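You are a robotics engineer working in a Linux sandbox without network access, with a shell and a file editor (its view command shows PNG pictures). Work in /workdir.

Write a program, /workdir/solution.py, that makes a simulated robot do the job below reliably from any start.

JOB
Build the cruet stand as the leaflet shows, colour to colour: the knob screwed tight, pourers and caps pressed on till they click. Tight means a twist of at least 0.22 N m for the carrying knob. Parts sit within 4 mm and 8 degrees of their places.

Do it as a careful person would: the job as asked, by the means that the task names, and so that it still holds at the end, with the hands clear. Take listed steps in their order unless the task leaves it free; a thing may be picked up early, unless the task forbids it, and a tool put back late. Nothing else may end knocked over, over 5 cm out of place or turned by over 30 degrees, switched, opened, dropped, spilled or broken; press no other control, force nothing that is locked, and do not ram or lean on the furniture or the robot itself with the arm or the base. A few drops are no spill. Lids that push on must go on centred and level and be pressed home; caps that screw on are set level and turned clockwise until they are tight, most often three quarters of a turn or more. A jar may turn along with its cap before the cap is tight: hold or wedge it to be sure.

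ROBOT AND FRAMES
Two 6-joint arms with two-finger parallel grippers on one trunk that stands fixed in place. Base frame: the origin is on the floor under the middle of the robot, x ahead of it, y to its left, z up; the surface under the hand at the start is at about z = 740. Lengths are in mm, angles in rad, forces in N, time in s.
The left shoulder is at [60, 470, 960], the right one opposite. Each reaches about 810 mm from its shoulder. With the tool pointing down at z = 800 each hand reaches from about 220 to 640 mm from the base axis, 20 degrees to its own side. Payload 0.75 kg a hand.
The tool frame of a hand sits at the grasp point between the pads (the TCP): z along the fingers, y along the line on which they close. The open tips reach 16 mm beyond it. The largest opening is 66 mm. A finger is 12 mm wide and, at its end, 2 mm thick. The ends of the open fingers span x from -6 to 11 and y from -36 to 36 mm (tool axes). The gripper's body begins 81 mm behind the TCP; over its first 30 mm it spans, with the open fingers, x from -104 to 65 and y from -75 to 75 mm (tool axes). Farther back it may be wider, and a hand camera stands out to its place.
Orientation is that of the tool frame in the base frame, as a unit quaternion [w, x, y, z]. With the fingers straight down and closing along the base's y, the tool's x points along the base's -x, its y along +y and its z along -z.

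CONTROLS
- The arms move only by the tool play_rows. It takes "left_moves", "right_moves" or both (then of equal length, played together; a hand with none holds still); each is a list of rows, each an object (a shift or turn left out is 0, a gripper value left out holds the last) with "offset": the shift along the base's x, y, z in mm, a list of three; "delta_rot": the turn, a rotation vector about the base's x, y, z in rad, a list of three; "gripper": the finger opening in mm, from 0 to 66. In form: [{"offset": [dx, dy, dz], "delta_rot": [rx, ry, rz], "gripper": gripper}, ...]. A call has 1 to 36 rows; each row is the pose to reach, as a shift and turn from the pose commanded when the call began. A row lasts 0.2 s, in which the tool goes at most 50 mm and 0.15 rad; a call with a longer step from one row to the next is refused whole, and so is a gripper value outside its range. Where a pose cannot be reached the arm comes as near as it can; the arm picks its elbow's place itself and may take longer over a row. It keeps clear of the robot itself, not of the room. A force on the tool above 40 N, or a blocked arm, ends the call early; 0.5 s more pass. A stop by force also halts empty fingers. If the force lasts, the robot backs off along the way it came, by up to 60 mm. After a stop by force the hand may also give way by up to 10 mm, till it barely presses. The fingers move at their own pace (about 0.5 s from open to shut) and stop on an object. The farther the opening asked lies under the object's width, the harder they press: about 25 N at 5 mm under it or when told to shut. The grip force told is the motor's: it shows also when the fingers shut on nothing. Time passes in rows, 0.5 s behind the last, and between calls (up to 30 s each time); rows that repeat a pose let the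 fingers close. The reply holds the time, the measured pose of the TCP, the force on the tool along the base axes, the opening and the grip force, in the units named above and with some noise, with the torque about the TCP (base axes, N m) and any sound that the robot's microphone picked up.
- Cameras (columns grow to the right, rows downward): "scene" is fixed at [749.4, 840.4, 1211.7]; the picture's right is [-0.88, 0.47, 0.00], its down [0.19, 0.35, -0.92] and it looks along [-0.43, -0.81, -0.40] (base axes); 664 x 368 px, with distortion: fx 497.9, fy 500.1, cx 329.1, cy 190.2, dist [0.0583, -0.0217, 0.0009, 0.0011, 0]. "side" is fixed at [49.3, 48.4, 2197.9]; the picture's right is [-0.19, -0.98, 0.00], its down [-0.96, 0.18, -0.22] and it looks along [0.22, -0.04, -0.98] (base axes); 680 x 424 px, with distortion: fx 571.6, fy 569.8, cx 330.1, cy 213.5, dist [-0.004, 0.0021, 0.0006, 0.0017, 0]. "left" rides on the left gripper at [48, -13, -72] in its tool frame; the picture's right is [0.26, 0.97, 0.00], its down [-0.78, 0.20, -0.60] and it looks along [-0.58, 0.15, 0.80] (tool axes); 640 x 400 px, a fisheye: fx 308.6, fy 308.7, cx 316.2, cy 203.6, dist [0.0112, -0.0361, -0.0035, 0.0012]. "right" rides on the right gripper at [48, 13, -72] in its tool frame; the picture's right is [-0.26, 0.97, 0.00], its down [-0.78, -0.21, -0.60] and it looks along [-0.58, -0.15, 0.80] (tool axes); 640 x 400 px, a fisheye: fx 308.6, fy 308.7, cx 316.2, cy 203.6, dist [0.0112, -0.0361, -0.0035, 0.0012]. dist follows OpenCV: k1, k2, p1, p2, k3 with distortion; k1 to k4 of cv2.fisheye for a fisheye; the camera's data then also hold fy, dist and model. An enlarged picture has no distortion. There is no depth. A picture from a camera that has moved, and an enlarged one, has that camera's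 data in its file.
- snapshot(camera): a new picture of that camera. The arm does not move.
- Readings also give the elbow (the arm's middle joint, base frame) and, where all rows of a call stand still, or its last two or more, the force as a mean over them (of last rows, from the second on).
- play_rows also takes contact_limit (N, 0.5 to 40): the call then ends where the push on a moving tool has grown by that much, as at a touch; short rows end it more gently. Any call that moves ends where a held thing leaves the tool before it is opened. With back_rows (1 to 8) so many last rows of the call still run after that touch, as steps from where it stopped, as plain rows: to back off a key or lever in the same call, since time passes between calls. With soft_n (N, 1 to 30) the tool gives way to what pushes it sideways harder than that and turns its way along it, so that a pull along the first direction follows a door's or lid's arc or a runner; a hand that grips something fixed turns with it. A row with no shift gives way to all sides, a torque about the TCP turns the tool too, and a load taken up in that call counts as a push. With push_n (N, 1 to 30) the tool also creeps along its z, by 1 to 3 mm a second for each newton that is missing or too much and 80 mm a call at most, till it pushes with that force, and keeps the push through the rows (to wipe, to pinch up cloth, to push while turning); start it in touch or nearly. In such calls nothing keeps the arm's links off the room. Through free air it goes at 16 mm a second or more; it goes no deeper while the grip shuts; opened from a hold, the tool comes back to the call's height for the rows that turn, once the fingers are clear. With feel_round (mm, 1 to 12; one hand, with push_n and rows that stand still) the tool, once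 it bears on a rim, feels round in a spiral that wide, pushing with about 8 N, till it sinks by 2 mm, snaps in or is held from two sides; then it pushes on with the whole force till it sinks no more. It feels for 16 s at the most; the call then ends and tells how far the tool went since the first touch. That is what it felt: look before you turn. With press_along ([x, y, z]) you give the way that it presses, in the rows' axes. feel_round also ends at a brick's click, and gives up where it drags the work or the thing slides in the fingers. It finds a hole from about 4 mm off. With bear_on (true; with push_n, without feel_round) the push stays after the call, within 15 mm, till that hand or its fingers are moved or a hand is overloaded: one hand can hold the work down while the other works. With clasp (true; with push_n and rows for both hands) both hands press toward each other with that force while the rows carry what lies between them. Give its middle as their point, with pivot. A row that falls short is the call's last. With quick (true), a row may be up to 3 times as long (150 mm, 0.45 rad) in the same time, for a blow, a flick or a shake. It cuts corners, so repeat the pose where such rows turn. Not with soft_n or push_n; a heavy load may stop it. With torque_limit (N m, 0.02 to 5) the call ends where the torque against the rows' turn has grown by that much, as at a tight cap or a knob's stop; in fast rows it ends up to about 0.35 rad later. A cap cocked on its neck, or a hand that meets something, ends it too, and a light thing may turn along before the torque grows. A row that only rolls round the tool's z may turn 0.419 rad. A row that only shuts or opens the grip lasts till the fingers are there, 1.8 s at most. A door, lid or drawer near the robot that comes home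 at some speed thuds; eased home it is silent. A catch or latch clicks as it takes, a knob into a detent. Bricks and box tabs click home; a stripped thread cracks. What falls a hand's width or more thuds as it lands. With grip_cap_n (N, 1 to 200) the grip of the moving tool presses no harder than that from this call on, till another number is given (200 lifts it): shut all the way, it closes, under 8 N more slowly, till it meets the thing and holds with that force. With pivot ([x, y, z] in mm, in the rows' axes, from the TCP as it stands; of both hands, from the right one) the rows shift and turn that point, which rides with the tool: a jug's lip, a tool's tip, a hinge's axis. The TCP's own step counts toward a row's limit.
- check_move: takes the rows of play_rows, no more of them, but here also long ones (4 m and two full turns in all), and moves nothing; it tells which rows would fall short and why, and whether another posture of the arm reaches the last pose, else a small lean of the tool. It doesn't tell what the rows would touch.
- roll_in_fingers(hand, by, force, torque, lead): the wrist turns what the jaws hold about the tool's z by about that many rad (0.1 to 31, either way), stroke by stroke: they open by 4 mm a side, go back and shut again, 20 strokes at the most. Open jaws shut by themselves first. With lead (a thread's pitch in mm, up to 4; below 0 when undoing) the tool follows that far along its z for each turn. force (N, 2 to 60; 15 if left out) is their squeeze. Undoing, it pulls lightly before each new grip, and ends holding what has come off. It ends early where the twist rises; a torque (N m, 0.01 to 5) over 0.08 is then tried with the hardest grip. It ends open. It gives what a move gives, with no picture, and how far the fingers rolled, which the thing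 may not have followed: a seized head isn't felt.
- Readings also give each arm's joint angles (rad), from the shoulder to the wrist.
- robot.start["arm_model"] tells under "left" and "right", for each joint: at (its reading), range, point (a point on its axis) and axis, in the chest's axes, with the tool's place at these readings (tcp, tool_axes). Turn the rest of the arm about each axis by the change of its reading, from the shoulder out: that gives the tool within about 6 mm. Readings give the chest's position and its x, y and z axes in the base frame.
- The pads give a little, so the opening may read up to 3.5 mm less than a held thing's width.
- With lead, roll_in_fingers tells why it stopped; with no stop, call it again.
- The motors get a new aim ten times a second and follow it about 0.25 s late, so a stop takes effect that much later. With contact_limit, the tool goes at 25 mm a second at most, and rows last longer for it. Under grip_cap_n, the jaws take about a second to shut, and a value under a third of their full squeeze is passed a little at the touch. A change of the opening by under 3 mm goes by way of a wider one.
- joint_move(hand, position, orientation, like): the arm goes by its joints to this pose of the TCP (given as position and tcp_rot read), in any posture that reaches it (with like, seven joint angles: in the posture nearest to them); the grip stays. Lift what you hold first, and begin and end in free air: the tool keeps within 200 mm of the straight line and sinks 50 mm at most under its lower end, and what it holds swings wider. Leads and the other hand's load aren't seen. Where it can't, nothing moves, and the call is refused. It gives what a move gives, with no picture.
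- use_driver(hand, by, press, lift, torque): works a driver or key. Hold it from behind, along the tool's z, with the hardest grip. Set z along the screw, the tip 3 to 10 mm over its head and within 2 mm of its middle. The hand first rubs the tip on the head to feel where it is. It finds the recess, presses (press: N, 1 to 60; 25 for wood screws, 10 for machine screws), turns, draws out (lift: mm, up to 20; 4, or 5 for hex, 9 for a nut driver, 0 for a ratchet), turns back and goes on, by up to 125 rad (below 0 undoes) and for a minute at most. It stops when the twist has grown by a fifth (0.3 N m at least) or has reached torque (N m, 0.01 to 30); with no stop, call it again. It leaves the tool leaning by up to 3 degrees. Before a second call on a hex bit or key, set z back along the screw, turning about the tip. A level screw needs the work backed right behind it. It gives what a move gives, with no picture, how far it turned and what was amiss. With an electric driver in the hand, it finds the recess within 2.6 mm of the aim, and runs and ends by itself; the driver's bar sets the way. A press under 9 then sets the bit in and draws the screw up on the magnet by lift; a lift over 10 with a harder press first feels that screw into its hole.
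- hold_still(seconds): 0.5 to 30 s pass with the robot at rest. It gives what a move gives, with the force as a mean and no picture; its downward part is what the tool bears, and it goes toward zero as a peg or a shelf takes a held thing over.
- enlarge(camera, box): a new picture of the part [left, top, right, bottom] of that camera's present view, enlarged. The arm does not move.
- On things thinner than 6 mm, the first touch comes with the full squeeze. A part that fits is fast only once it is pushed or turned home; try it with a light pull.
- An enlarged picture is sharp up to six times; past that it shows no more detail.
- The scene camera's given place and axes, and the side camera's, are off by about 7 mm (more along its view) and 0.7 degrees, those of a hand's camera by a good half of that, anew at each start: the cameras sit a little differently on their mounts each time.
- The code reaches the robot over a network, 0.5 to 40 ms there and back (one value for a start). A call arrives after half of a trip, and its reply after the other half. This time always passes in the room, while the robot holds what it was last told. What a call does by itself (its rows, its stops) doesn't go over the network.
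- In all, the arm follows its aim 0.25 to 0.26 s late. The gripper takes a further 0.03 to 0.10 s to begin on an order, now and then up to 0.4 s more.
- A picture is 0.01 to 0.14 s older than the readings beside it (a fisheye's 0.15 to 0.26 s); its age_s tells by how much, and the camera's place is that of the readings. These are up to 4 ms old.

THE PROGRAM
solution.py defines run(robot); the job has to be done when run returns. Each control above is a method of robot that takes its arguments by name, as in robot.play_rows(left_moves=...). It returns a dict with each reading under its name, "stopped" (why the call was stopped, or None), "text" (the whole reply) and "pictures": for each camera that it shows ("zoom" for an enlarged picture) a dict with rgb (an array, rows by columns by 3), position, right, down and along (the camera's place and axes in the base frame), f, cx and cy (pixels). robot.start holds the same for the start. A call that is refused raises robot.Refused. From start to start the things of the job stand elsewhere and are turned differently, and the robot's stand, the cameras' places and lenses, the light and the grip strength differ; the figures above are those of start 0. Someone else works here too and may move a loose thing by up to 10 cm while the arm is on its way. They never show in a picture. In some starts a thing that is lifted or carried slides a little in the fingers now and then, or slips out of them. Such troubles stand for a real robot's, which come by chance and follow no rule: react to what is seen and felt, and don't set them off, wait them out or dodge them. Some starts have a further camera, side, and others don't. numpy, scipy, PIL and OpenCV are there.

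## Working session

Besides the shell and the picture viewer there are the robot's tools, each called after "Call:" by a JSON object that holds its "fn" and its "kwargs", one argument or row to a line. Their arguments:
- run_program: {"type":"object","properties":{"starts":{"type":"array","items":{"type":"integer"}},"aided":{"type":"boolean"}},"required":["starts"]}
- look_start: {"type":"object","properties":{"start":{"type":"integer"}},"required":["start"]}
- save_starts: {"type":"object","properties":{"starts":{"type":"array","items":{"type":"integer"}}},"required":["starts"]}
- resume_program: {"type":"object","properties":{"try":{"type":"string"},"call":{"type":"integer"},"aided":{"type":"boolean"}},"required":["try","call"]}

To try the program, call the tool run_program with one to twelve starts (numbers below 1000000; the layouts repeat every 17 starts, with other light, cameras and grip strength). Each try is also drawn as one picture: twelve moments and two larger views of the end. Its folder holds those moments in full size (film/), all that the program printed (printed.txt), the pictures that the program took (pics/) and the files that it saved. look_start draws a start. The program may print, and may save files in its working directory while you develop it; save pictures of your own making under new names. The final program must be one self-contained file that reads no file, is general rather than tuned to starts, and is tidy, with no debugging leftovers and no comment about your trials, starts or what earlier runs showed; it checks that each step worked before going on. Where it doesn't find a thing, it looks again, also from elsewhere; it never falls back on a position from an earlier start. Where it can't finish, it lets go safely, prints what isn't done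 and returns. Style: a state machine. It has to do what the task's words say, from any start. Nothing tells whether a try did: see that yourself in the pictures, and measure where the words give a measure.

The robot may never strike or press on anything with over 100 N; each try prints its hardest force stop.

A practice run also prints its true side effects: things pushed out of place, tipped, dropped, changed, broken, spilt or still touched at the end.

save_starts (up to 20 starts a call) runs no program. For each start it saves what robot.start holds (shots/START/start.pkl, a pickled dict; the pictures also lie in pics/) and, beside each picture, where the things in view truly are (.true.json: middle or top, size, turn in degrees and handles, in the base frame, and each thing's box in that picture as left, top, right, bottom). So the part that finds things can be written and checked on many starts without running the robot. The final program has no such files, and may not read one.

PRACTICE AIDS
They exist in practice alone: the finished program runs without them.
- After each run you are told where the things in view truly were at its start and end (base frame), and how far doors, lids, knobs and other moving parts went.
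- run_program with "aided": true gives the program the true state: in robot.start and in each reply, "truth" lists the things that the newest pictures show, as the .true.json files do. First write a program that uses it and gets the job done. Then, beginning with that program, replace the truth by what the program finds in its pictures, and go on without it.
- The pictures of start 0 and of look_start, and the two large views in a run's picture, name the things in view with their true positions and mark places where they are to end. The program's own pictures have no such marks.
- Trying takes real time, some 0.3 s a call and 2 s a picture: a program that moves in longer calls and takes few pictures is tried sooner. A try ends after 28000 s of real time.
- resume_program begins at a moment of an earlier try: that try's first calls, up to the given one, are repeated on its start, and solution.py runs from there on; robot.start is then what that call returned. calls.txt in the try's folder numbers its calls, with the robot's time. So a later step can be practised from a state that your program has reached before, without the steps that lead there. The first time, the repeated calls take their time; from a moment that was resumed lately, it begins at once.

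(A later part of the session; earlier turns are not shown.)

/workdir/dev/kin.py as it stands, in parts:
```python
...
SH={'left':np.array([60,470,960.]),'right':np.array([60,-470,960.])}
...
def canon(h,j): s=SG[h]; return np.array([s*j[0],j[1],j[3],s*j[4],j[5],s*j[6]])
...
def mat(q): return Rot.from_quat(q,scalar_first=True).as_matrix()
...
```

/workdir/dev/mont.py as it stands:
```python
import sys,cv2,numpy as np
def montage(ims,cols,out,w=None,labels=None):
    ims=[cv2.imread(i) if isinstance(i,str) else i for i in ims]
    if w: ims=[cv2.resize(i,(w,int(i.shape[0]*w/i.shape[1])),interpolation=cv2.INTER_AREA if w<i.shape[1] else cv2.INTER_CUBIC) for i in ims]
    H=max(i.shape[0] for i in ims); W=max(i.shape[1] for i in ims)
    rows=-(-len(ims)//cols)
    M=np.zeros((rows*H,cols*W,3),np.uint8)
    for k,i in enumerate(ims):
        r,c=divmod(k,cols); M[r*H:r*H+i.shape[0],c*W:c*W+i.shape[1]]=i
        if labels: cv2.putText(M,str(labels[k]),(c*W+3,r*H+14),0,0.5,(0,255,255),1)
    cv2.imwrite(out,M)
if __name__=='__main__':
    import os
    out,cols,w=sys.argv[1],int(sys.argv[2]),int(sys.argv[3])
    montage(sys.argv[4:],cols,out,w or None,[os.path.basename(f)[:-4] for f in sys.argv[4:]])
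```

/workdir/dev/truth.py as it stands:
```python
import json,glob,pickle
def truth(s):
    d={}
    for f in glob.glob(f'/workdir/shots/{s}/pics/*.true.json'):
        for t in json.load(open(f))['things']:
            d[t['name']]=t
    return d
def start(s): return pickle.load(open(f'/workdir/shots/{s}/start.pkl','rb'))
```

```bash
cd /workdir; ls runs; for d in runs/00[456]*; do grep -v '^$' $d/printed.txt | tail -1; done; grep -v '^$' runs/004*/printed.txt | sed -n '1,8p;31,126p'
```

```text
002_start5
003_start5
004_start1000
004_start2001
004_start5
172.83508944511414 1797953698.3159122
174.36864638328552 1797953696.3785472
175.30100655555725 1797953696.9298556
runs/004_start1000/printed.txt:left [-1.24  0.71  0.63  0.6   1.8  -1.55] [  0.01   9.7   16.48 -12.87   2.02   7.65] [  0.01  11.7   13.48 -12.87   2.02   7.65]
runs/004_start1000/printed.txt:left [-1.14  0.14  1.58  0.4   1.09 -0.79] [-3.66 26.5   5.55 -3.68 -0.63 -4.91] [-3.66 24.5   8.55 -3.68 -0.63 -4.91]
runs/004_start1000/printed.txt:left [-1.03  0.44  1.03 -0.08  1.72 -0.34] [-1.83  6.45 21.32  2.7  -2.43 -7.03] [-1.83  6.45 18.32  0.7  -0.43 -5.03]
runs/004_start1000/printed.txt:left [-1.03  0.38  1.23  0.03  1.5  -0.52] [-2.6  31.62  3.05 -5.01  2.   11.68] [-2.6  29.62  6.05 -5.01 -1.    9.68]
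runs/004_start1000/printed.txt:left [-0.97  0.23  1.34  0.09  1.38  0.21] [-3.36 33.05 -1.65 -6.11  5.56 -8.88] [-3.36 30.05  2.35 -4.11  2.56 -6.88]
runs/004_start1000/printed.txt:left [-0.9   0.15  1.58  0.1   1.34 -0.25] [-4.44 30.41 -4.22 -0.99  8.33  8.34] [-4.44 27.41  2.78 -0.99  1.33  6.34]
runs/004_start1000/printed.txt:left [-0.89  0.76  0.61  0.23  1.47 -0.7 ] [-3.06  6.98 24.28 -6.05  0.45  5.94] [-3.06  6.98 22.28 -6.05  0.45  4.94]
runs/004_start1000/printed.txt:left [-0.81  0.52  0.88  0.1   1.53 -0.1 ] [-2.16 40.36 -6.06  3.41  6.15 -9.42] [-2.16 39.36 -5.06  0.41  6.15 -3.42]
runs/004_start1000/printed.txt:0 2 [-1.5   8.46 16.94 -1.13  7.34  6.04] [-1.12  7.33 17.09 -2.52  7.36  8.39] [-6.9, 7.3, -0.8]
runs/004_start1000/printed.txt:0 2 [-3.5   8.83 16.02 -1.15  7.88  6.07] [-3.12  9.33 17.09 -2.52  7.36  8.39] [-8.4, 5.9, -1.0]
runs/004_start1000/printed.txt:0 2 [-4.72  8.02 17.72 -1.89  2.17  7.78] [-4.12  9.33 17.09 -2.52  4.36  8.39] [-4.7, 3.5, 0.1]
runs/004_start1000/printed.txt:0 2 [-4.5   8.   17.45 -3.13 -0.02  5.98] [-4.12  9.33 15.09 -4.52  2.36  8.39] [-2.7, 2.1, 0.4]
runs/004_start1000/printed.txt:0 2 [-5.51  8.47 16.09 -0.14  4.24  5.62] [-6.12  9.33 15.09  0.48  4.36  5.39] [-7.9, 7.0, -2.6]
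runs/004_start1000/printed.txt:0 2 [-6.17  8.86 16.1  -0.17  4.12  4.32] [-6.12  9.33 15.09 -1.52  4.36  5.39] [-6.8, 6.1, -2.0]
runs/004_start1000/printed.txt:0 -2 [-2.49  7.9  17.87 -2.32  2.18  3.14] [-2.12  9.33 15.09 -2.52  6.36  5.39] [-6.9, 6.2, -1.4]
runs/004_start1000/printed.txt:0 -2 [-0.49  7.9  17.87 -2.32  2.18  3.14] [-0.12  9.33 13.09 -2.52  6.36  5.39] [-8.0, 7.1, -1.8]
runs/004_start1000/printed.txt:0 -2 [ 1.81  9.03 15.1  -2.57  3.79  3.63] [ 1.88  9.33 13.09 -2.52  6.36  3.39] [-7.2, 8.1, -0.7]
runs/004_start1000/printed.txt:0 -2 [ 3.71  9.44 14.4  -1.75  4.44  0.51] [ 3.88  9.33 13.09 -1.52  6.36  0.39] [-7.2, 7.5, -1.2]
runs/004_start1000/printed.txt:0 -2 [ 3.21 10.93 10.25  0.29  9.9  -0.87] [ 3.88 11.33 12.09 -1.52  9.36  0.39] [-8.2, 10.0, -2.4]
runs/004_start1000/printed.txt:0 -2 [ 3.4  10.74 11.66  0.68  8.42 -0.3 ] [ 3.88 11.33 10.09  0.48  9.36  0.39] [-7.7, 8.7, -2.4]
runs/004_start1000/printed.txt:0 -2 [ 2.45 11.86 10.35  3.59  9.82 -0.78] [ 2.88 11.33 10.09  2.48  9.36  0.39] [-7.3, 9.2, -0.7]
runs/004_start1000/printed.txt:0 -2 [ 4.28 12.    9.78  3.67 10.25 -0.96] [ 4.88 11.33 10.09  2.48  9.36  0.39] [-6.1, 8.8, -1.7]
runs/004_start1000/printed.txt:0 -2 [ 4.27 11.47 11.62  2.44  7.75 -1.75] [ 2.88 13.33 10.09  4.48  9.36 -1.61] [-5.4, 6.4, -2.1]
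runs/004_start1000/printed.txt:0 -2 [ 5.43 13.27  7.96 -7.03 10.77  4.06] [ 4.88 13.33 10.09 -4.52  9.36  1.39] [-5.2, 4.3, 0.2]
runs/004_start1000/printed.txt:1 2 [ 4.91 10.61  9.54 -5.57  8.12  2.76] [ 4.88 11.33 10.09 -4.52  9.36  1.39] [-3.4, 3.7, 0.6]
runs/004_start1000/printed.txt:1 2 [ 4.35  8.84  9.98 -2.96  3.95  0.82] [ 4.88  9.33  8.09 -4.52  6.36  1.39] [-1.9, 2.3, 1.5]
runs/004_start1000/printed.txt:1 2 [ 5.21  7.12  9.91 -6.    2.43  3.84] [ 4.88  7.33 10.09 -4.52  4.36  1.39] [-1.3, 0.2, 2.8]
runs/004_start1000/printed.txt:1 2 [ 4.36  6.31  8.65 -4.36  0.76  2.16] [ 4.88  6.33 10.09 -4.52  0.36  1.39] [-0.8, 1.4, 3.1]
runs/004_start1000/printed.txt:1 2 [ 4.44  4.16 10.94 -4.44 -5.72  2.1 ] [ 4.88  4.33 10.09 -2.52 -2.64  1.39] [-0.1, 1.4, 3.6]
runs/004_start1000/printed.txt:1 2 [ 4.26  6.3  10.44 -2.04  0.75  2.03] [ 4.88  6.33 10.09 -2.52  0.36  1.39] [-0.9, 1.9, 2.6]
runs/004_start1000/printed.txt:1 -2 [ 3.82  8.2  11.54 -0.49  2.36  0.85] [ 4.88  8.33 10.09 -2.52  4.36  1.39] [-6.1, 6.5, -0.7]
runs/004_start1000/printed.txt:1 -2 [ 4.01 11.4   9.47 -1.77  4.98  1.75] [ 4.88 12.33 10.09 -2.52  4.36  1.39] [-3.0, 3.6, 1.4]
runs/004_start1000/printed.txt:1 -2 [ 3.72 13.82  9.44 -1.32  9.41  0.62] [ 2.88 14.33 10.09 -2.52  9.36  1.39] [-4.1, 4.4, -2.5]
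runs/004_start1000/printed.txt:1 -2 [ 3.98 14.47 11.07  4.13  4.24 -1.23] [ 2.88 16.33 10.09  4.48  6.36  0.39] [0.7, 1.3, 0.4]
runs/004_start1000/printed.txt:1 -2 [ 3.18 16.6  10.52  4.59  4.7  -2.23] [ 2.88 18.33 10.09  5.48  6.36 -1.61] [-1.5, 2.9, -0.8]
runs/004_start1000/printed.txt:1 -2 [ 3.53 19.2   9.72  3.23  6.64 -1.16] [ 2.88 20.33 10.09  5.48  7.36 -1.61] [-0.4, 1.7, -1.8]
runs/004_start1000/printed.txt:1 -2 [ 2.34 20.78 10.47  6.24  2.86 -3.93] [ 2.88 22.33 10.09  4.48  6.36 -1.61] [-1.5, 3.0, -1.8]
runs/004_start1000/printed.txt:1 -2 [ 2.7  23.2   9.26  4.85  5.39 -2.81] [ 2.88 24.33  8.09  4.48  6.36 -1.61] [0.6, 0.4, -2.7]
runs/004_start1000/printed.txt:1 -2 [ 2.58 24.92  9.12  3.76  7.57 -2.33] [ 1.88 26.33  8.09  4.48  9.36 -1.61] [1.3, -1.8, -2.1]
runs/004_start1000/printed.txt:1 -2 [ 3.06 27.24  8.14  1.1   7.36 -0.54] [ 1.88 26.33  8.09  2.48  6.36 -1.61] [4.1, -2.5, -1.8]
runs/004_start1000/printed.txt:2 2 [ 2.19 26.36  7.6   3.91  3.32 -2.91] [ 1.88 26.33  6.09  2.48  4.36 -1.61] [5.3, -5.1, -0.7]
runs/004_start1000/printed.txt:2 2 [ 3.15 26.91  4.84 -0.43 -0.41  0.83] [ 1.88 26.33  4.09  2.48  0.36 -1.61] [8.8, -7.0, 0.6]
runs/004_start1000/printed.txt:2 2 [ 2.07 26.08  5.21  0.01  4.53 -3.02] [ 1.88 26.33  4.09  0.48  6.36 -1.61] [3.3, -2.7, -1.9]
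runs/004_start1000/printed.txt:2 2 [ 1.76 25.61  3.93  0.21  4.3  -3.45] [ 1.88 26.33  2.09 -1.52  7.36 -1.61] [7.0, -5.3, 0.3]
runs/004_start1000/printed.txt:2 2 [ 1.76 25.61  1.93  0.21  4.3  -3.45] [ 1.88 26.33  0.09 -1.52  7.36 -1.61] [5.1, -5.5, -0.5]
runs/004_start1000/printed.txt:2 2 [ 1.74 26.05  1.32 -0.69  4.67 -3.75] [ 1.88 26.33  1.09 -1.52  4.36 -1.61] [9.4, -8.4, 0.3]
runs/004_start1000/printed.txt:2 -2 [ 1.58 25.82  3.68 -0.59  4.55 -3.96] [ 1.88 26.33  5.09 -1.52  4.36 -1.61] [5.9, -5.4, 1.0]
runs/004_start1000/printed.txt:2 -2 [ 1.43 25.59  6.03 -0.49  4.43 -4.17] [ 1.88 26.33  7.09 -1.52  4.36 -1.61] [1.4, -0.5, -1.6]
runs/004_start1000/printed.txt:2 -2 [ 2.1  25.55  7.53 -2.05  6.7  -2.66] [ 1.88 26.33  7.09 -1.52  7.36 -1.61] [0.9, -1.1, -2.0]
runs/004_start1000/printed.txt:2 -2 [ 1.86 25.62  8.94 -1.3   9.93 -1.26] [ 1.88 26.33  9.09 -1.52  9.36 -1.61] [-2.9, 2.1, -3.8]
runs/004_start1000/printed.txt:2 -2 [ 2.22 25.41 10.02 -2.68 12.81 -0.14] [ 1.88 26.33 11.09 -1.52 12.36 -1.61] [-4.8, 3.3, -5.3]
runs/004_start1000/printed.txt:2 -2 [ 2.12 25.44 12.14 -0.6   4.35 -0.75] [ 1.88 24.33 12.09  0.48  4.36 -1.61] [2.4, -2.4, -1.2]
runs/004_start1000/printed.txt:2 -2 [ 1.6  24.61 15.29  0.86  2.3  -2.04] [ 1.88 24.33 14.09  0.48  4.36 -1.61] [-2.6, 3.2, -4.4]
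runs/004_start1000/printed.txt:2 -2 [ 1.12 24.66 16.53  1.11  3.04 -2.62] [ 1.88 24.33 16.09 -1.52  4.36 -1.61] [-1.6, 1.1, -4.2]
runs/004_start1000/printed.txt:2 -2 [ 2.07 24.81 12.64 -2.05  7.89  0.1 ] [ 1.88 24.33 12.09 -1.52  7.36 -1.61] [-3.8, 3.2, -4.9]
runs/004_start1000/printed.txt:2 -2 [ 2.07 24.72 14.43 -2.06  8.19  0.12] [ 1.88 24.33 14.09 -1.52  7.36 -1.61] [-3.4, 3.2, -4.5]
runs/004_start1000/printed.txt:3 2 [ 2.05 23.27 11.93 -4.47  7.34  1.05] [ 1.88 24.33  9.09 -3.52 11.36 -1.61] [-4.5, 3.9, -4.6]
runs/004_start1000/printed.txt:3 2 [ 1.8  24.03  9.77  0.59  6.92 -2.61] [ 1.88 24.33  9.09  1.48  7.36 -1.61] [2.0, -1.1, -1.0]
runs/004_start1000/printed.txt:3 2 [ 1.64 24.18  9.21 -1.33  7.35 -2.79] [ 1.88 24.33  9.09 -0.52  7.36 -1.61] [0.2, 0.8, -1.7]
runs/004_start1000/printed.txt:3 2 [ 1.64 24.09  8.99 -3.35  7.65 -2.77] [ 1.88 24.33  9.09 -2.52  7.36 -1.61] [0.6, -1.2, -1.4]
runs/004_start1000/printed.txt:3 2 [ 1.27 24.3   8.19 -3.73  0.07 -1.48] [ 1.88 24.33  9.09 -4.52  0.36  0.39] [4.6, -3.7, 1.5]
runs/004_start1000/printed.txt:3 2 [ 1.33 23.98  8.48 -5.92 -0.37 -0.62] [ 1.88 24.33  9.09 -6.52  0.36  0.39] [4.3, -4.3, 0.5]
runs/004_start1000/printed.txt:3 -2 [ 1.33 23.98  8.48 -3.92 -0.37 -0.62] [ 1.88 24.33  9.09 -4.52  0.36  0.39] [4.3, -4.4, 0.5]
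runs/004_start1000/printed.txt:3 -2 [ 1.17 23.75  8.84 -1.82 -0.48 -0.84] [ 1.88 24.33  9.09 -2.52  0.36  0.39] [3.3, -4.4, 0.8]
runs/004_start1000/printed.txt:3 -2 [ 0.98 23.49  9.48  1.47 -2.6  -1.73] [ 1.88 24.33  9.09 -0.52 -0.64  0.39] [6.7, -5.8, 0.1]
runs/004_start1000/printed.txt:3 -2 [ 0.34 22.65 10.6   0.25  4.94 -3.96] [ 1.88 22.33  9.09 -3.52  7.36  0.39] [-1.2, -0.2, -2.4]
runs/004_start1000/printed.txt:3 -2 [ 0.85 22.84  9.74  0.77  7.34 -2.64] [ 1.88 22.33  9.09 -1.52  9.36  0.39] [-3.0, 2.7, -3.8]
runs/004_start1000/printed.txt:3 -2 [ 0.69 22.9   8.96  2.83  8.07 -2.8 ] [ 1.88 22.33  9.09  0.48  9.36  0.39] [-2.7, 2.8, -3.6]
runs/004_start1000/printed.txt:3 -2 [ 0.53 22.96  8.18  4.9   8.8  -2.96] [ 1.88 22.33  8.09  2.48  9.36  0.39] [-2.2, 2.6, -2.9]
runs/004_start1000/printed.txt:3 -2 [ 0.49 22.47  9.19  5.21  7.32 -4.16] [ 1.88 22.33  8.09  2.48  9.36  0.39] [-3.1, 2.9, -3.3]
runs/004_start1000/printed.txt:3 -2 [ 0.49 22.09 10.12  7.24  6.77 -4.2 ] [ 1.88 22.33  8.09  4.48  9.36  0.39] [-3.2, 3.1, -4.0]
runs/004_start1000/printed.txt:3 -2 [ 0.49 22.38  8.98  9.2   7.62 -4.14] [ 1.88 22.33  8.09  6.48  9.36  0.39] [-3.0, 2.8, -2.7]
runs/004_start1000/printed.txt:4 2 [ 0.33 22.53  8.41  9.28  6.04 -4.32] [ 1.88 22.33  8.09  6.48  7.36  0.39] [2.6, -1.7, -0.9]
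runs/004_start1000/printed.txt:4 2 [ 1.13 22.1   9.28  6.46  2.73 -2.2 ] [ 1.88 22.33  8.09  6.48  5.36  0.39] [2.3, -1.2, 0.0]
runs/004_start1000/printed.txt:4 2 [ 0.97 21.78  9.42  6.55  0.91 -2.39] [ 1.88 22.33  8.09  6.48  3.36  0.39] [6.0, -5.1, 0.3]
runs/004_start1000/printed.txt:4 2 [ 0.99 23.23  6.42  3.87  6.04 -3.53] [ 1.88 22.33  8.09  3.48  6.36  0.39] [0.1, -0.8, -1.0]
runs/004_start1000/printed.txt:4 2 [ 0.99 23.15  6.21  3.86  4.34 -3.51] [ 1.88 22.33  8.09  1.48  4.36  0.39] [0.0, 0.5, -1.5]
runs/004_start1000/printed.txt:4 2 [ 0.99 23.07  5.99  3.84  2.64 -3.49] [ 1.88 22.33  8.09  1.48  2.36  0.39] [-0.2, -0.7, -1.3]
runs/004_start1000/printed.txt:4 -2 [ 1.03 22.05  7.85  3.24  3.92 -1.26] [ 1.88 22.33  6.09  1.48  6.36  0.39] [-2.1, 1.7, -2.1]
runs/004_start1000/printed.txt:4 -2 [ 1.19 21.73  7.99  3.14  6.09 -1.04] [ 1.88 22.33  6.09  1.48  8.36  0.39] [-2.9, 3.9, -3.3]
runs/004_start1000/printed.txt:4 -2 [ 1.03 21.88  7.42  3.22  8.52 -1.22] [ 1.88 22.33  6.09  1.48 12.36  0.39] [-3.1, 2.9, -2.7]
runs/004_start1000/printed.txt:4 -2 [ 0.56 22.61  5.77  3.74  2.19 -3.34] [ 1.88 22.33  6.09  1.48  2.36  0.39] [6.4, -6.4, 0.7]
runs/004_start1000/printed.txt:4 -2 [ 0.56 22.61  5.77  3.74  4.19 -3.34] [ 1.88 22.33  6.09  1.48  4.36  0.39] [5.0, -4.8, 1.1]
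runs/004_start1000/printed.txt:4 -2 [ 0.56 22.61  5.77  3.74  6.19 -3.34] [ 1.88 22.33  6.09  1.48  6.36  0.39] [1.9, -0.6, -0.9]
runs/004_start1000/printed.txt:4 -2 [ 0.84 21.45  8.    2.39  4.51 -2.5 ] [ 1.88 22.33  6.09  1.48  8.36  0.39] [0.9, -1.0, -0.6]
runs/004_start1000/printed.txt:4 -2 [ 0.4  21.82  6.63  3.84 10.12 -3.55] [ 1.88 22.33  6.09  1.48 10.36  0.39] [-1.3, 1.0, -1.6]
runs/004_start1000/printed.txt:4 -2 [ 0.97 21.7   6.74  2.    4.71 -1.53] [ 1.88 22.33  6.09  1.48  6.36  0.39] [4.0, -4.3, 0.8]
runs/004_start1000/printed.txt:4 -2 [ 1.11 21.28  7.56  1.66  1.51 -0.62] [ 1.88 22.33  6.09  1.48  3.36  0.39] [4.0, -3.9, 1.4]
runs/004_start1000/printed.txt:5 2 [ 0.95 21.04  7.91  1.76  1.39 -2.84] [ 1.88 21.33  6.09  1.48  3.36 -1.61] [4.7, -4.9, 0.4]
runs/004_start1000/printed.txt:5 2 [ 0.95 21.04  7.91  1.76  1.39 -4.84] [ 1.88 21.33  6.09  1.48  3.36 -3.61] [4.1, -4.1, -1.1]
runs/004_start1000/printed.txt:5 2 [ 0.95 21.04  7.91  1.76  1.39 -6.84] [ 1.88 21.33  6.09  1.48  3.36 -5.61] [2.3, -2.2, 0.4]
runs/004_start1000/printed.txt:5 2 [ 1.29 21.74  6.37  0.35  6.82 -3.81] [ 1.88 21.33  6.09  1.48  7.36 -4.61] [-0.8, 0.1, -1.4]
runs/004_start1000/printed.txt:5 2 [ 0.5  20.93  8.08  3.26  6.79 -8.04] [ 1.88 21.33  6.09  1.48 10.36 -6.61] [-3.4, 2.2, -2.7]
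runs/004_start1000/printed.txt:5 2 [  0.5   20.85   7.86   3.24   7.09 -10.02] [ 1.88 21.33  6.09  1.48 10.36 -8.61] [-3.2, 2.4, -2.2]
runs/004_start1000/printed.txt:5 -2 [ 0.34 20.99  7.29  3.33  7.52 -8.21] [ 1.88 21.33  6.09  1.48 10.36 -6.61] [-2.9, 2.0, -2.8]
runs/004_start1000/printed.txt:5 -2 [ 0.5  21.14  6.72  3.21  7.94 -5.98] [ 1.88 21.33  6.09  1.48 10.36 -4.61] [-2.0, 2.0, -2.0]
runs/004_start1000/printed.txt:5 -2 [ 0.5  21.06  6.51  3.2   8.24 -3.96] [ 1.88 21.33  6.09  1.48 10.36 -2.61] [-1.5, 0.2, -1.2]
runs/004_start1000/printed.txt:5 -2 [ 0.14 20.47  7.4  -0.17  4.52 -0.75] [ 1.88 21.33  6.09 -1.52  7.36 -0.61] [2.8, -4.2, 0.6]
runs/004_start1000/printed.txt:5 -2 [ 0.14 20.47  7.4  -0.17  4.52  1.25] [ 1.88 21.33  6.09 -1.52  7.36  1.39] [3.8, -2.4, 0.2]
runs/004_start1000/printed.txt:5 -2 [ 0.14 20.47  7.4  -0.17  4.52  3.25] [ 1.88 21.33  6.09 -1.52  7.36  3.39] [3.1, -3.2, -0.2]
runs/004_start1000/printed.txt:5 -2 [ 0.14 20.47  7.4  -0.17  4.52  5.25] [ 1.88 21.33  6.09 -1.52  7.36  5.39] [1.7, -3.4, 0.1]
runs/004_start1000/printed.txt:5 -2 [ 0.55 21.32  5.66 -0.75  4.63  1.45] [ 1.88 21.33  6.09 -0.52  5.36  2.39] [2.5, -2.2, -0.2]
runs/004_start1000/printed.txt:5 -2 [ 0.4  21.    5.8  -0.66  4.81  3.25] [ 1.88 21.33  6.09 -0.52  5.36  4.39] [3.0, -3.8, 0.8]
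runs/004_start1000/printed.txt:5 -2 [ 0.4  21.    5.8  -0.66  4.81  5.25] [-0.12 21.33  6.09 -0.52  5.36  6.39] [5.5, -4.0, 1.7]
```

```bash
cd /workdir
python3 dev/mont.py dev/a.png 6 300 $(ls runs/004_start1000/pics/*zoom.png | awk 'NR%5==2') $(ls runs/004_start2001/pics/*zoom.png | awk 'NR%10==2'); cat runs/004_start{1000,2001}/pics/000_{left,scene}.json; ls runs/004_start*/pics/000_side.png; cat runs/004_start1000/pics/$(ls runs/004_start1000/pics | grep zoom.json | tail -1)
```

```text
{"position": [342.2, 605.7, 1016.6], "right": [-0.2587, 0.9659, -0.0033], "down": [0.7898, 0.2135, 0.575], "along": [0.5562, 0.1462, -0.8181], "f": 308.6, "cx": 316.2, "cy": 203.6, "fy": 308.7, "dist": [0.0112, -0.0361, -0.0035, 0.0012], "model": "fisheye", "age_s": 0.211}{"position": [912.1, 879.8, 1220.2], "right": [-0.8028, 0.5963, 0.0], "down": [0.1974, 0.2657, -0.9436], "along": [-0.5627, -0.7575, -0.331], "f": 499.7, "cx": 329.1, "cy": 190.2, "fy": 502.0, "dist": [0.0583, -0.0217, 0.0009, 0.0011, 0], "model": "radial", "age_s": 0.03}{"position": [304.5, 11.5, 1027.8], "right": [-0.2491, 0.9682, 0.0231], "down": [0.7846, 0.1878, 0.5909], "along": [0.5678, 0.1652, -0.8064], "f": 308.6, "cx": 316.2, "cy": 203.6, "fy": 308.7, "dist": [0.0112, -0.0361, -0.0035, 0.0012], "model": "fisheye", "age_s": 0.219}{"position": [398.2, 857.7, 1117.3], "right": [-0.9999, 0.0102, 0.0], "down": [0.0028, 0.2762, -0.9611], "along": [-0.0098, -0.961, -0.2762], "f": 499.7, "cx": 329.1, "cy": 190.2, "fy": 502.0, "dist": [0.0583, -0.0217, 0.0009, 0.0011, 0], "model": "radial", "age_s": 0.042}runs/004_start1000/pics/000_side.png
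runs/004_start2001/pics/000_side.png
runs/004_start5/pics/000_side.png
{"position": [215.8, 18.8, 1018.4], "right": [0.0854, 0.9518, -0.2943], "down": [0.3286, 0.252, 0.9103], "along": [0.9406, -0.1745, -0.2913], "f": 363.1, "cx": 322.8, "cy": 377.2, "age_s": 0.17}
```

View /workdir/dev/a.png

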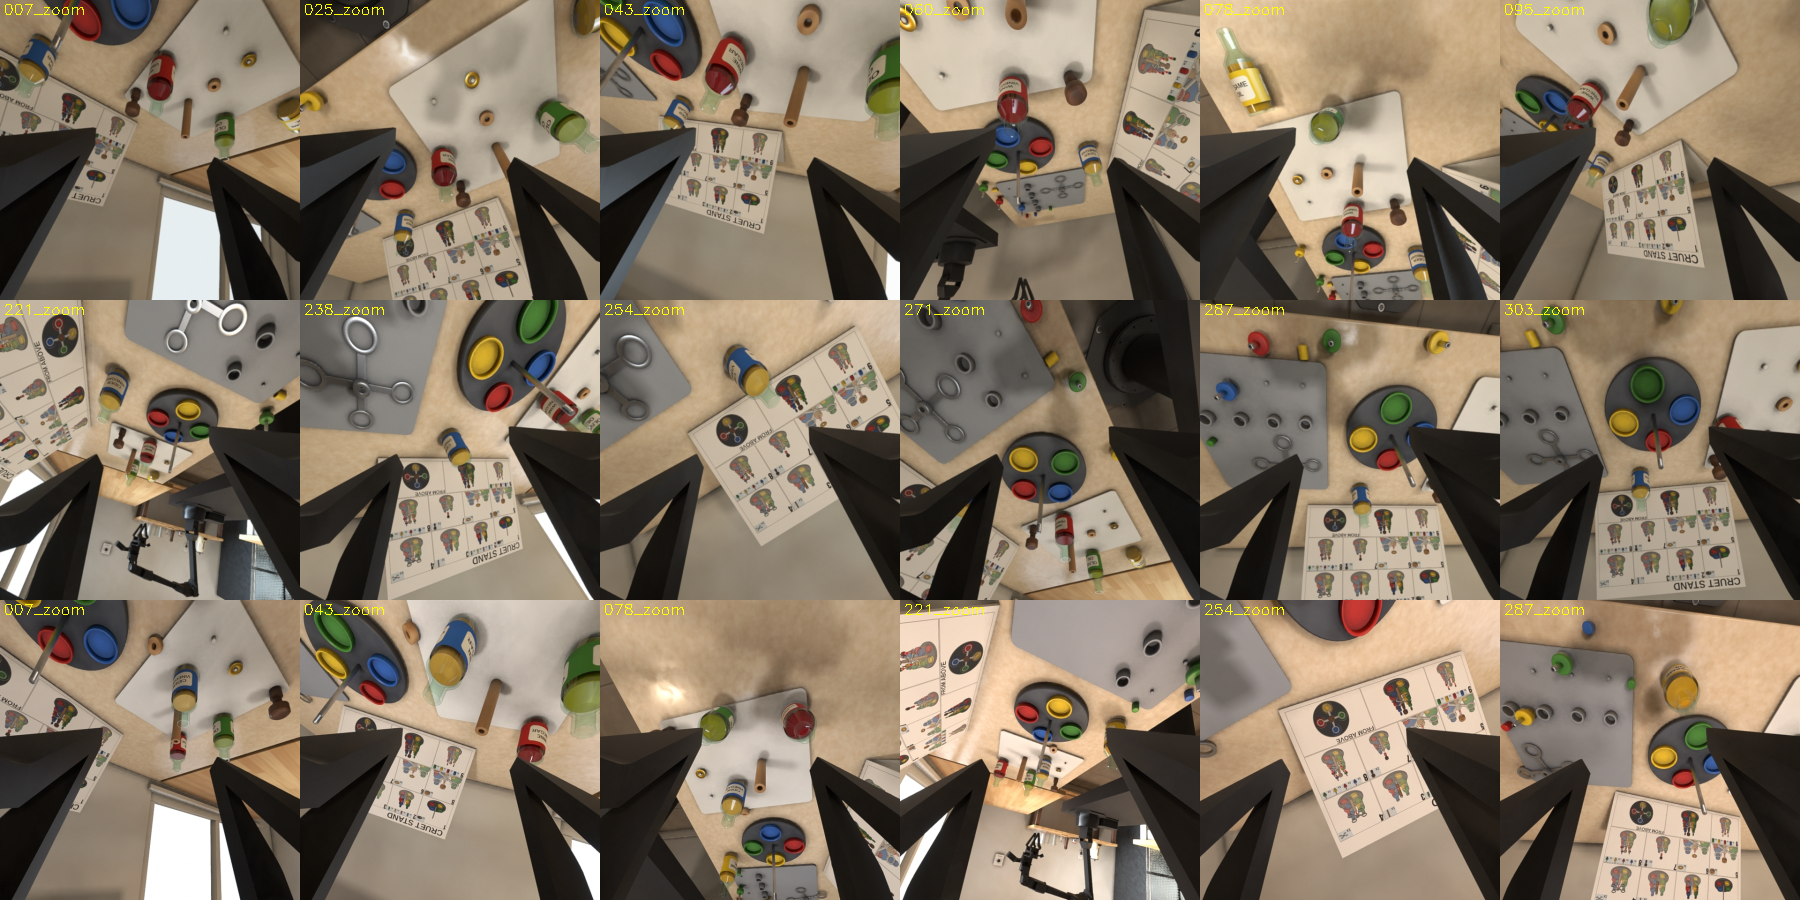

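```bash
cd /workdir/dev && cat > sfm.py <<'E'
import pickle,sys,cv2,itertools,time
from kin import *
import scipy.sparse as sp
def load(run):
    st,log=pickle.load(open(f'/workdir/runs/{run}/log.pkl','rb')); V=[]; last=None
    for n,kw,r in log:
        if n=='joint_move': cmd=kw
        if 'left_position' in r: last=r
        if n=='enlarge' and kw['camera'] in SH:
            h=kw['camera']; p=r['pictures']['zoom']
            V.append(dict(h=h,rgb=p['rgb'],f=p['f'],c=np.array([p['cx'],p['cy']]),R=Rot.from_matrix(np.array([p['right'],p['down'],p['along']]).T).as_matrix(),p=np.array(p['position']),
              q=canon(h,last[h+'_joint angles']),qc=canon(h,cmd['like']),tp=np.array(last[h+'_position']),tR=mat(last[h+'_tcp_rot'])))
    return V
def masks(V):
    M={}
    for h in SH:
        a=np.percentile([v['rgb'].max(2) for v in V if v['h']==h],75,axis=0)
        M[h]=cv2.erode((a>105).astype(np.uint8),np.ones((17,17)))
    return M
def rays(v,uv): 
    d=np.c_[(uv-v['c'])/v['f'],np.ones(len(uv))]; return d/np.linalg.norm(d,axis=1)[:,None]
def skew(v):
    S=np.zeros(v.shape[:-1]+(3,3)); S[...,0,1]=-v[...,2];S[...,0,2]=v[...,1];S[...,1,0]=v[...,2];S[...,1,2]=-v[...,0];S[...,2,0]=-v[...,1];S[...,2,1]=v[...,0]; return S
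def triang(R,P,ci,pi,d,n):
    w=np.einsum('nij,nj->ni',R[ci],d); A=np.eye(3)-w[:,:,None]*w[:,None]
    AA=np.zeros((n,3,3)); b=np.zeros((n,3)); np.add.at(AA,pi,A); np.add.at(b,pi,np.einsum('nij,nj->ni',A,P[ci]))
    return np.linalg.solve(AA+1e-9*np.eye(3),b[...,None])[...,0]
def reduce(R,P,X,ci,pi,xy,f,scale,sig=0.4):
    d=X[pi]-P[ci]; c=np.einsum('nji,nj->ni',R[ci],d); z=np.maximum(c[:,2],20)
    r=(xy-c[:,:2]/z[:,None])*f[:,None]; e=np.linalg.norm(r,axis=1); w=1/np.sqrt(1+(e/scale)**2)/sig*(c[:,2]>20)
    D=np.zeros((len(z),2,3)); D[:,0,0]=D[:,1,1]=1; D[:,:,2]=-c[:,:2]/z[:,None]; D*=(f*w/z)[:,None,None]
    Jx=D@R[ci].transpose(0,2,1); Jc=np.concatenate([-Jx,Jx@skew(d)],2); r=r*w[:,None]
    n,m=len(X),len(R)
    Hx=np.zeros((n,3,3)); np.add.at(Hx,pi,Jx.transpose(0,2,1)@Jx); gx=np.zeros((n,3)); np.add.at(gx,pi,np.einsum('nij,ni->nj',Jx,r))
    Hi=np.linalg.inv(Hx+1e-5*np.eye(3))
    Hc=np.zeros((m,6,6)); np.add.at(Hc,ci,Jc.transpose(0,2,1)@Jc); gc=np.zeros((m,6)); np.add.at(gc,ci,np.einsum('nij,ni->nj',Jc,r))
    B=Jc.transpose(0,2,1)@Jx
    rows=np.broadcast_to((ci*6)[:,None,None]+np.arange(6)[None,:,None],B.shape).ravel(); cols=np.broadcast_to((pi*3)[:,None,None]+np.arange(3),B.shape).ravel()
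    W=sp.csr_matrix((B.ravel(),(rows,cols)),shape=(6*m,3*n)); WH=sp.csr_matrix(((B@Hi[pi]).ravel(),(rows,cols)),shape=(6*m,3*n))
    S=sp.block_diag(list(Hc)).toarray()-(WH@W.T).toarray(); g=gc.ravel()-WH@gx.ravel()
    back=lambda dc:np.einsum('nij,nj->ni',Hi,gx-(W.T@dc).reshape(n,3))
    return S,g,back,e
def tracks(pairs):
    par={}
    def find(a):
        while par.setdefault(a,a)!=a: par[a]=par[par[a]]; a=par[a]
        return a
    for a,b in pairs: par[find(a)]=find(b)
    T={}
    for a in list(par): T.setdefault(find(a),[]).append(a)
    return [t for t in T.values() if len({a for a,_ in t})==len(t)]
def solve(run):
    V=load(run); M=masks(V); sift=cv2.SIFT_create(2500,contrastThreshold=0.008,enable_precise_upscale=True)
    for v in V:
        k,d=sift.detectAndCompute(cv2.cvtColor(v['rgb'],cv2.COLOR_RGB2GRAY),M[v['h']])
        v['uv']=np.array([x.pt for x in k]); v['sz']=np.array([x.size for x in k]); v['d']=np.sqrt(d/d.sum(1)[:,None])
    cand={}; pairs=[]
    for i,j in itertools.combinations(range(len(V)),2):
        a,b=V[i],V[j]; s=a['d']@b['d'].T; k=s.argmax(1); ar=np.arange(len(k)); s1=s[ar,k]; mut=s.argmax(0)[k]==ar; s[ar,k]=0; s2=s.max(1)
        ok=mut&((1-s1)<0.64*(1-s2))
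        ia,ib=ar[ok],k[ok]; cand[i,j]=ia,ib
        if ok.sum()<25: continue
        E,m=cv2.findEssentialMat((a['uv'][ia]-a['c'])/a['f'],(b['uv'][ib]-b['c'])/b['f'],np.eye(3),cv2.USAC_FAST,.999,1/a['f'])
        if E is None or m.sum()<20: continue
        m=m.ravel()>0; pairs+=[((i,x),(j,y)) for x,y in zip(ia[m],ib[m])]
    R=np.array([v['R'] for v in V]); P=np.array([v['p'] for v in V]); Rn,Pn=R.copy(),P.copy()
    for stage in range(2):
        T=[t for t in tracks(pairs) if len(t)>=3-stage]
        ci=np.array([a for t in T for a,_ in t]); pi=np.array([n for n,t in enumerate(T) for _ in t])
        xy=np.array([(V[a]['uv'][b]-V[a]['c'])/V[a]['f'] for t in T for a,b in t]); f=np.array([V[a]['f']/max(1,V[a]['sz'][b]/4) for t in T for a,b in t])
        d=np.c_[xy,np.ones(len(xy))]; d/=np.linalg.norm(d,axis=1)[:,None]
        X=triang(R,P,ci,pi,d,len(T)); W=np.tile([1/100]*3+[1/.05**2]*3,len(V))
        for sc in ([30,20,10,10,5,5,3,2,1,1,1,.5,.5] if stage==0 else [1,1,.5,.5,.5,.5]):
            S,g,back,e=reduce(R,P,X,ci,pi,xy,f,sc)
            cur=np.c_[P-Pn,Rot.from_matrix(R@Rn.transpose(0,2,1)).as_rotvec()].ravel()
            dc=np.linalg.solve(S+np.diag(W),g-W*cur); X+=np.clip(back(dc),-100,100); dc=dc.reshape(-1,6); P=P+dc[:,:3]; R=Rot.from_rotvec(dc[:,3:]).as_matrix()@R
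            if sc>2: X=triang(R,P,ci,pi,d,len(T))
        print(len(T),len(ci),np.percentile(e,[50,90]))
        if stage: break
        pairs=[]
        for (i,j),(ia,ib) in cand.items():
            if len(ia)<5: continue
            a=rays(V[i],V[i]['uv'][ia])@R[i].T; b=rays(V[j],V[j]['uv'][ib])@R[j].T; n=np.cross(a,P[j]-P[i]); n/=np.linalg.norm(n,axis=1)[:,None]
            m=abs((n*b).sum(1))*V[j]['f']<1.2; pairs+=[((i,x),(j,y)) for x,y in zip(ia[m],ib[m])]
    cnt=np.bincount(ci[e<1],minlength=len(V))
    for v in V: v.pop('d')
    pickle.dump((V,R,P,S,X,cnt),open(f'sfm_{run}.pkl','wb'))
    for i,v in enumerate(V):
        if i%3==0:
            dR=R[i]@v['R'].T
            print(v['h'][0],v['q'],cnt[i],'dTCP',P[i]+dR@(v['tp']-v['p'])-v['tp'],'rot',np.degrees(Rot.from_matrix(dR).as_rotvec()@v['tR']))
if __name__=='__main__': solve(sys.argv[1])
E
time python3 sfm.py 004_start5;  python3 sfm.py 004_start1000 | head -12; python3 sfm.py 004_start2001 | head -2
```

```text
3006 17340 [0.22 1.1 ]
6557 25680 [0.18 0.69]
l [-1.24  0.72  0.64  0.59  1.81 -1.54] 326 dTCP [-3.13 -4.55  7.57] rot [ 1.54 -0.51  5.22]
l [-1.03  0.41  1.22  0.03  1.51 -0.52] 363 dTCP [-2.08 -8.54  0.63] rot [-0.33 -1.14  5.58]
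l [-0.89  0.77  0.62  0.22  1.48 -0.69] 433 dTCP [-0.82 -5.16  1.02] rot [-0.26 -1.21  5.61]
l [-0.76 -0.33  2.12  0.17  1.03 -0.58] 353 dTCP [-0.7  -3.87  7.95] rot [-0.26 -0.94  6.52]
l [-0.58  0.02  1.63 -0.04  1.61 -0.49] 394 dTCP [ 1.4   0.86 -0.74] rot [-1.29 -1.04  5.33]
l [-0.46  0.56  0.93 -0.31  1.44  1.5 ] 333 dTCP [-7.35 -5.19 -5.29] rot [-0.79  2.44  5.29]
l [-0.37 -0.06  1.9  -0.05  1.22  0.49] 430 dTCP [-1.84 -0.9   0.62] rot [-2.08  0.87  6.17]
l [-0.33  0.42  1.11 -0.2   1.48  0.45] 433 dTCP [ 0.04 -1.19 -4.13] rot [-2.31  0.96  5.4 ]
l [-0.18  0.08  1.59 -0.14  1.4   0.79] 427 dTCP [-1.64  0.79 -1.16] rot [-2.21  1.86  5.66]
l [-0.07 -0.52  2.2  -0.1   1.25  0.6 ] 408 dTCP [-2.05  4.17  5.7 ] rot [-2.52  1.42  6.09]
r [ 0.    0.47  1.15  0.63  1.55 -2.26] 293 dTCP [ -0.4    1.45 -12.74] rot [-4.29 -0.31 -2.67]
r [ 0.19  0.21  1.5  -0.17  1.52 -1.61] 248 dTCP [ 1.4  -2.48 -1.25] rot [-2.72  2.18 -4.12]
r [ 0.38  0.46  1.19  0.04  1.33 -0.75] 373 dTCP [-2.38  1.5  -7.45] rot [-0.89  3.21 -4.17]
r [ 0.48  0.25  1.5  -0.03  1.64 -0.75] 312 dTCP [-0.46 -1.94  0.23] rot [-0.37  3.46 -3.8 ]
r [ 0.65  0.05  1.59 -0.01  1.51  0.75] 266 dTCP [ 0.69  0.47 -0.22] rot [ 2.75  0.93 -3.94]
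r [ 0.76  0.06  1.75  0.    1.35 -0.52] 616 dTCP [-1.03 -2.74  0.39] rot [-0.08  2.88 -4.32]
r [ 0.81  0.15  1.53  0.    1.43 -0.75] 507 dTCP [-0.23 -2.89  0.21] rot [-0.72  2.73 -4.07]
r [0.84 0.33 1.26 0.07 1.68 1.21] 246 dTCP [-0.32  1.61  0.08] rot [ 2.68 -0.43 -3.57]
r [0.91 0.23 1.54 0.   1.41 0.11] 336 dTCP [-2.27 -0.71  0.83] rot [ 1.45  2.2  -4.24]
r [ 1.12  0.37  1.32 -0.15  1.38  1.6 ] 363 dTCP [-1.39  3.42  2.04] rot [ 1.63 -0.92 -4.17]
3688 22383 [0.24 1.37]
7782 32516 [0.21 0.8 ]
l [-1.24  0.72  0.65  0.59  1.8  -1.54] 443 dTCP [ 3.38 -5.79  2.66] rot [ 0.08 -1.39  1.02]
l [-1.03  0.41  1.23  0.02  1.5  -0.52] 500 dTCP [ 0.93 -5.64 -2.7 ] rot [-0.9  -0.57  1.39]
l [-0.89  0.76  0.63  0.22  1.47 -0.7 ] 581 dTCP [ 3.15 -4.05 -3.73] rot [-1.1  -0.68  1.38]
l [-0.76 -0.32  2.12  0.17  1.03 -0.57] 475 dTCP [ 0.04 -3.22  0.48] rot [-0.94 -0.4   2.31]
l [-0.58  0.02  1.62 -0.04  1.61 -0.49] 372 dTCP [-0.1  -0.02 -3.07] rot [-1.53 -0.38  1.08]
l [-0.46  0.56  0.94 -0.31  1.43  1.5 ] 469 dTCP [-1.99 -0.75 -9.67] rot [0.93 1.8  1.03]
l [-0.37 -0.06  1.9  -0.05  1.23  0.48] 673 dTCP [-3.58  1.01 -3.86] rot [-0.91  1.42  1.89]
l [-0.33  0.42  1.11 -0.2   1.48  0.45] 586 dTCP [-0.69  0.89 -8.25] rot [-1.15  1.49  1.12]
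l [-0.18  0.08  1.58 -0.14  1.4   0.8 ] 554 dTCP [-3.35  2.39 -5.55] rot [-0.56  2.07  1.39]
l [-0.07 -0.52  2.2  -0.11  1.24  0.61] 617 dTCP [-5.09  2.75 -0.81] rot [-1.08  1.9   1.8 ]
3654 22088 [0.22 1.06]
7639 31263 [0.19 0.73]
real	0m38.742s
user	1m9.356s
sys	0m1.195s
```

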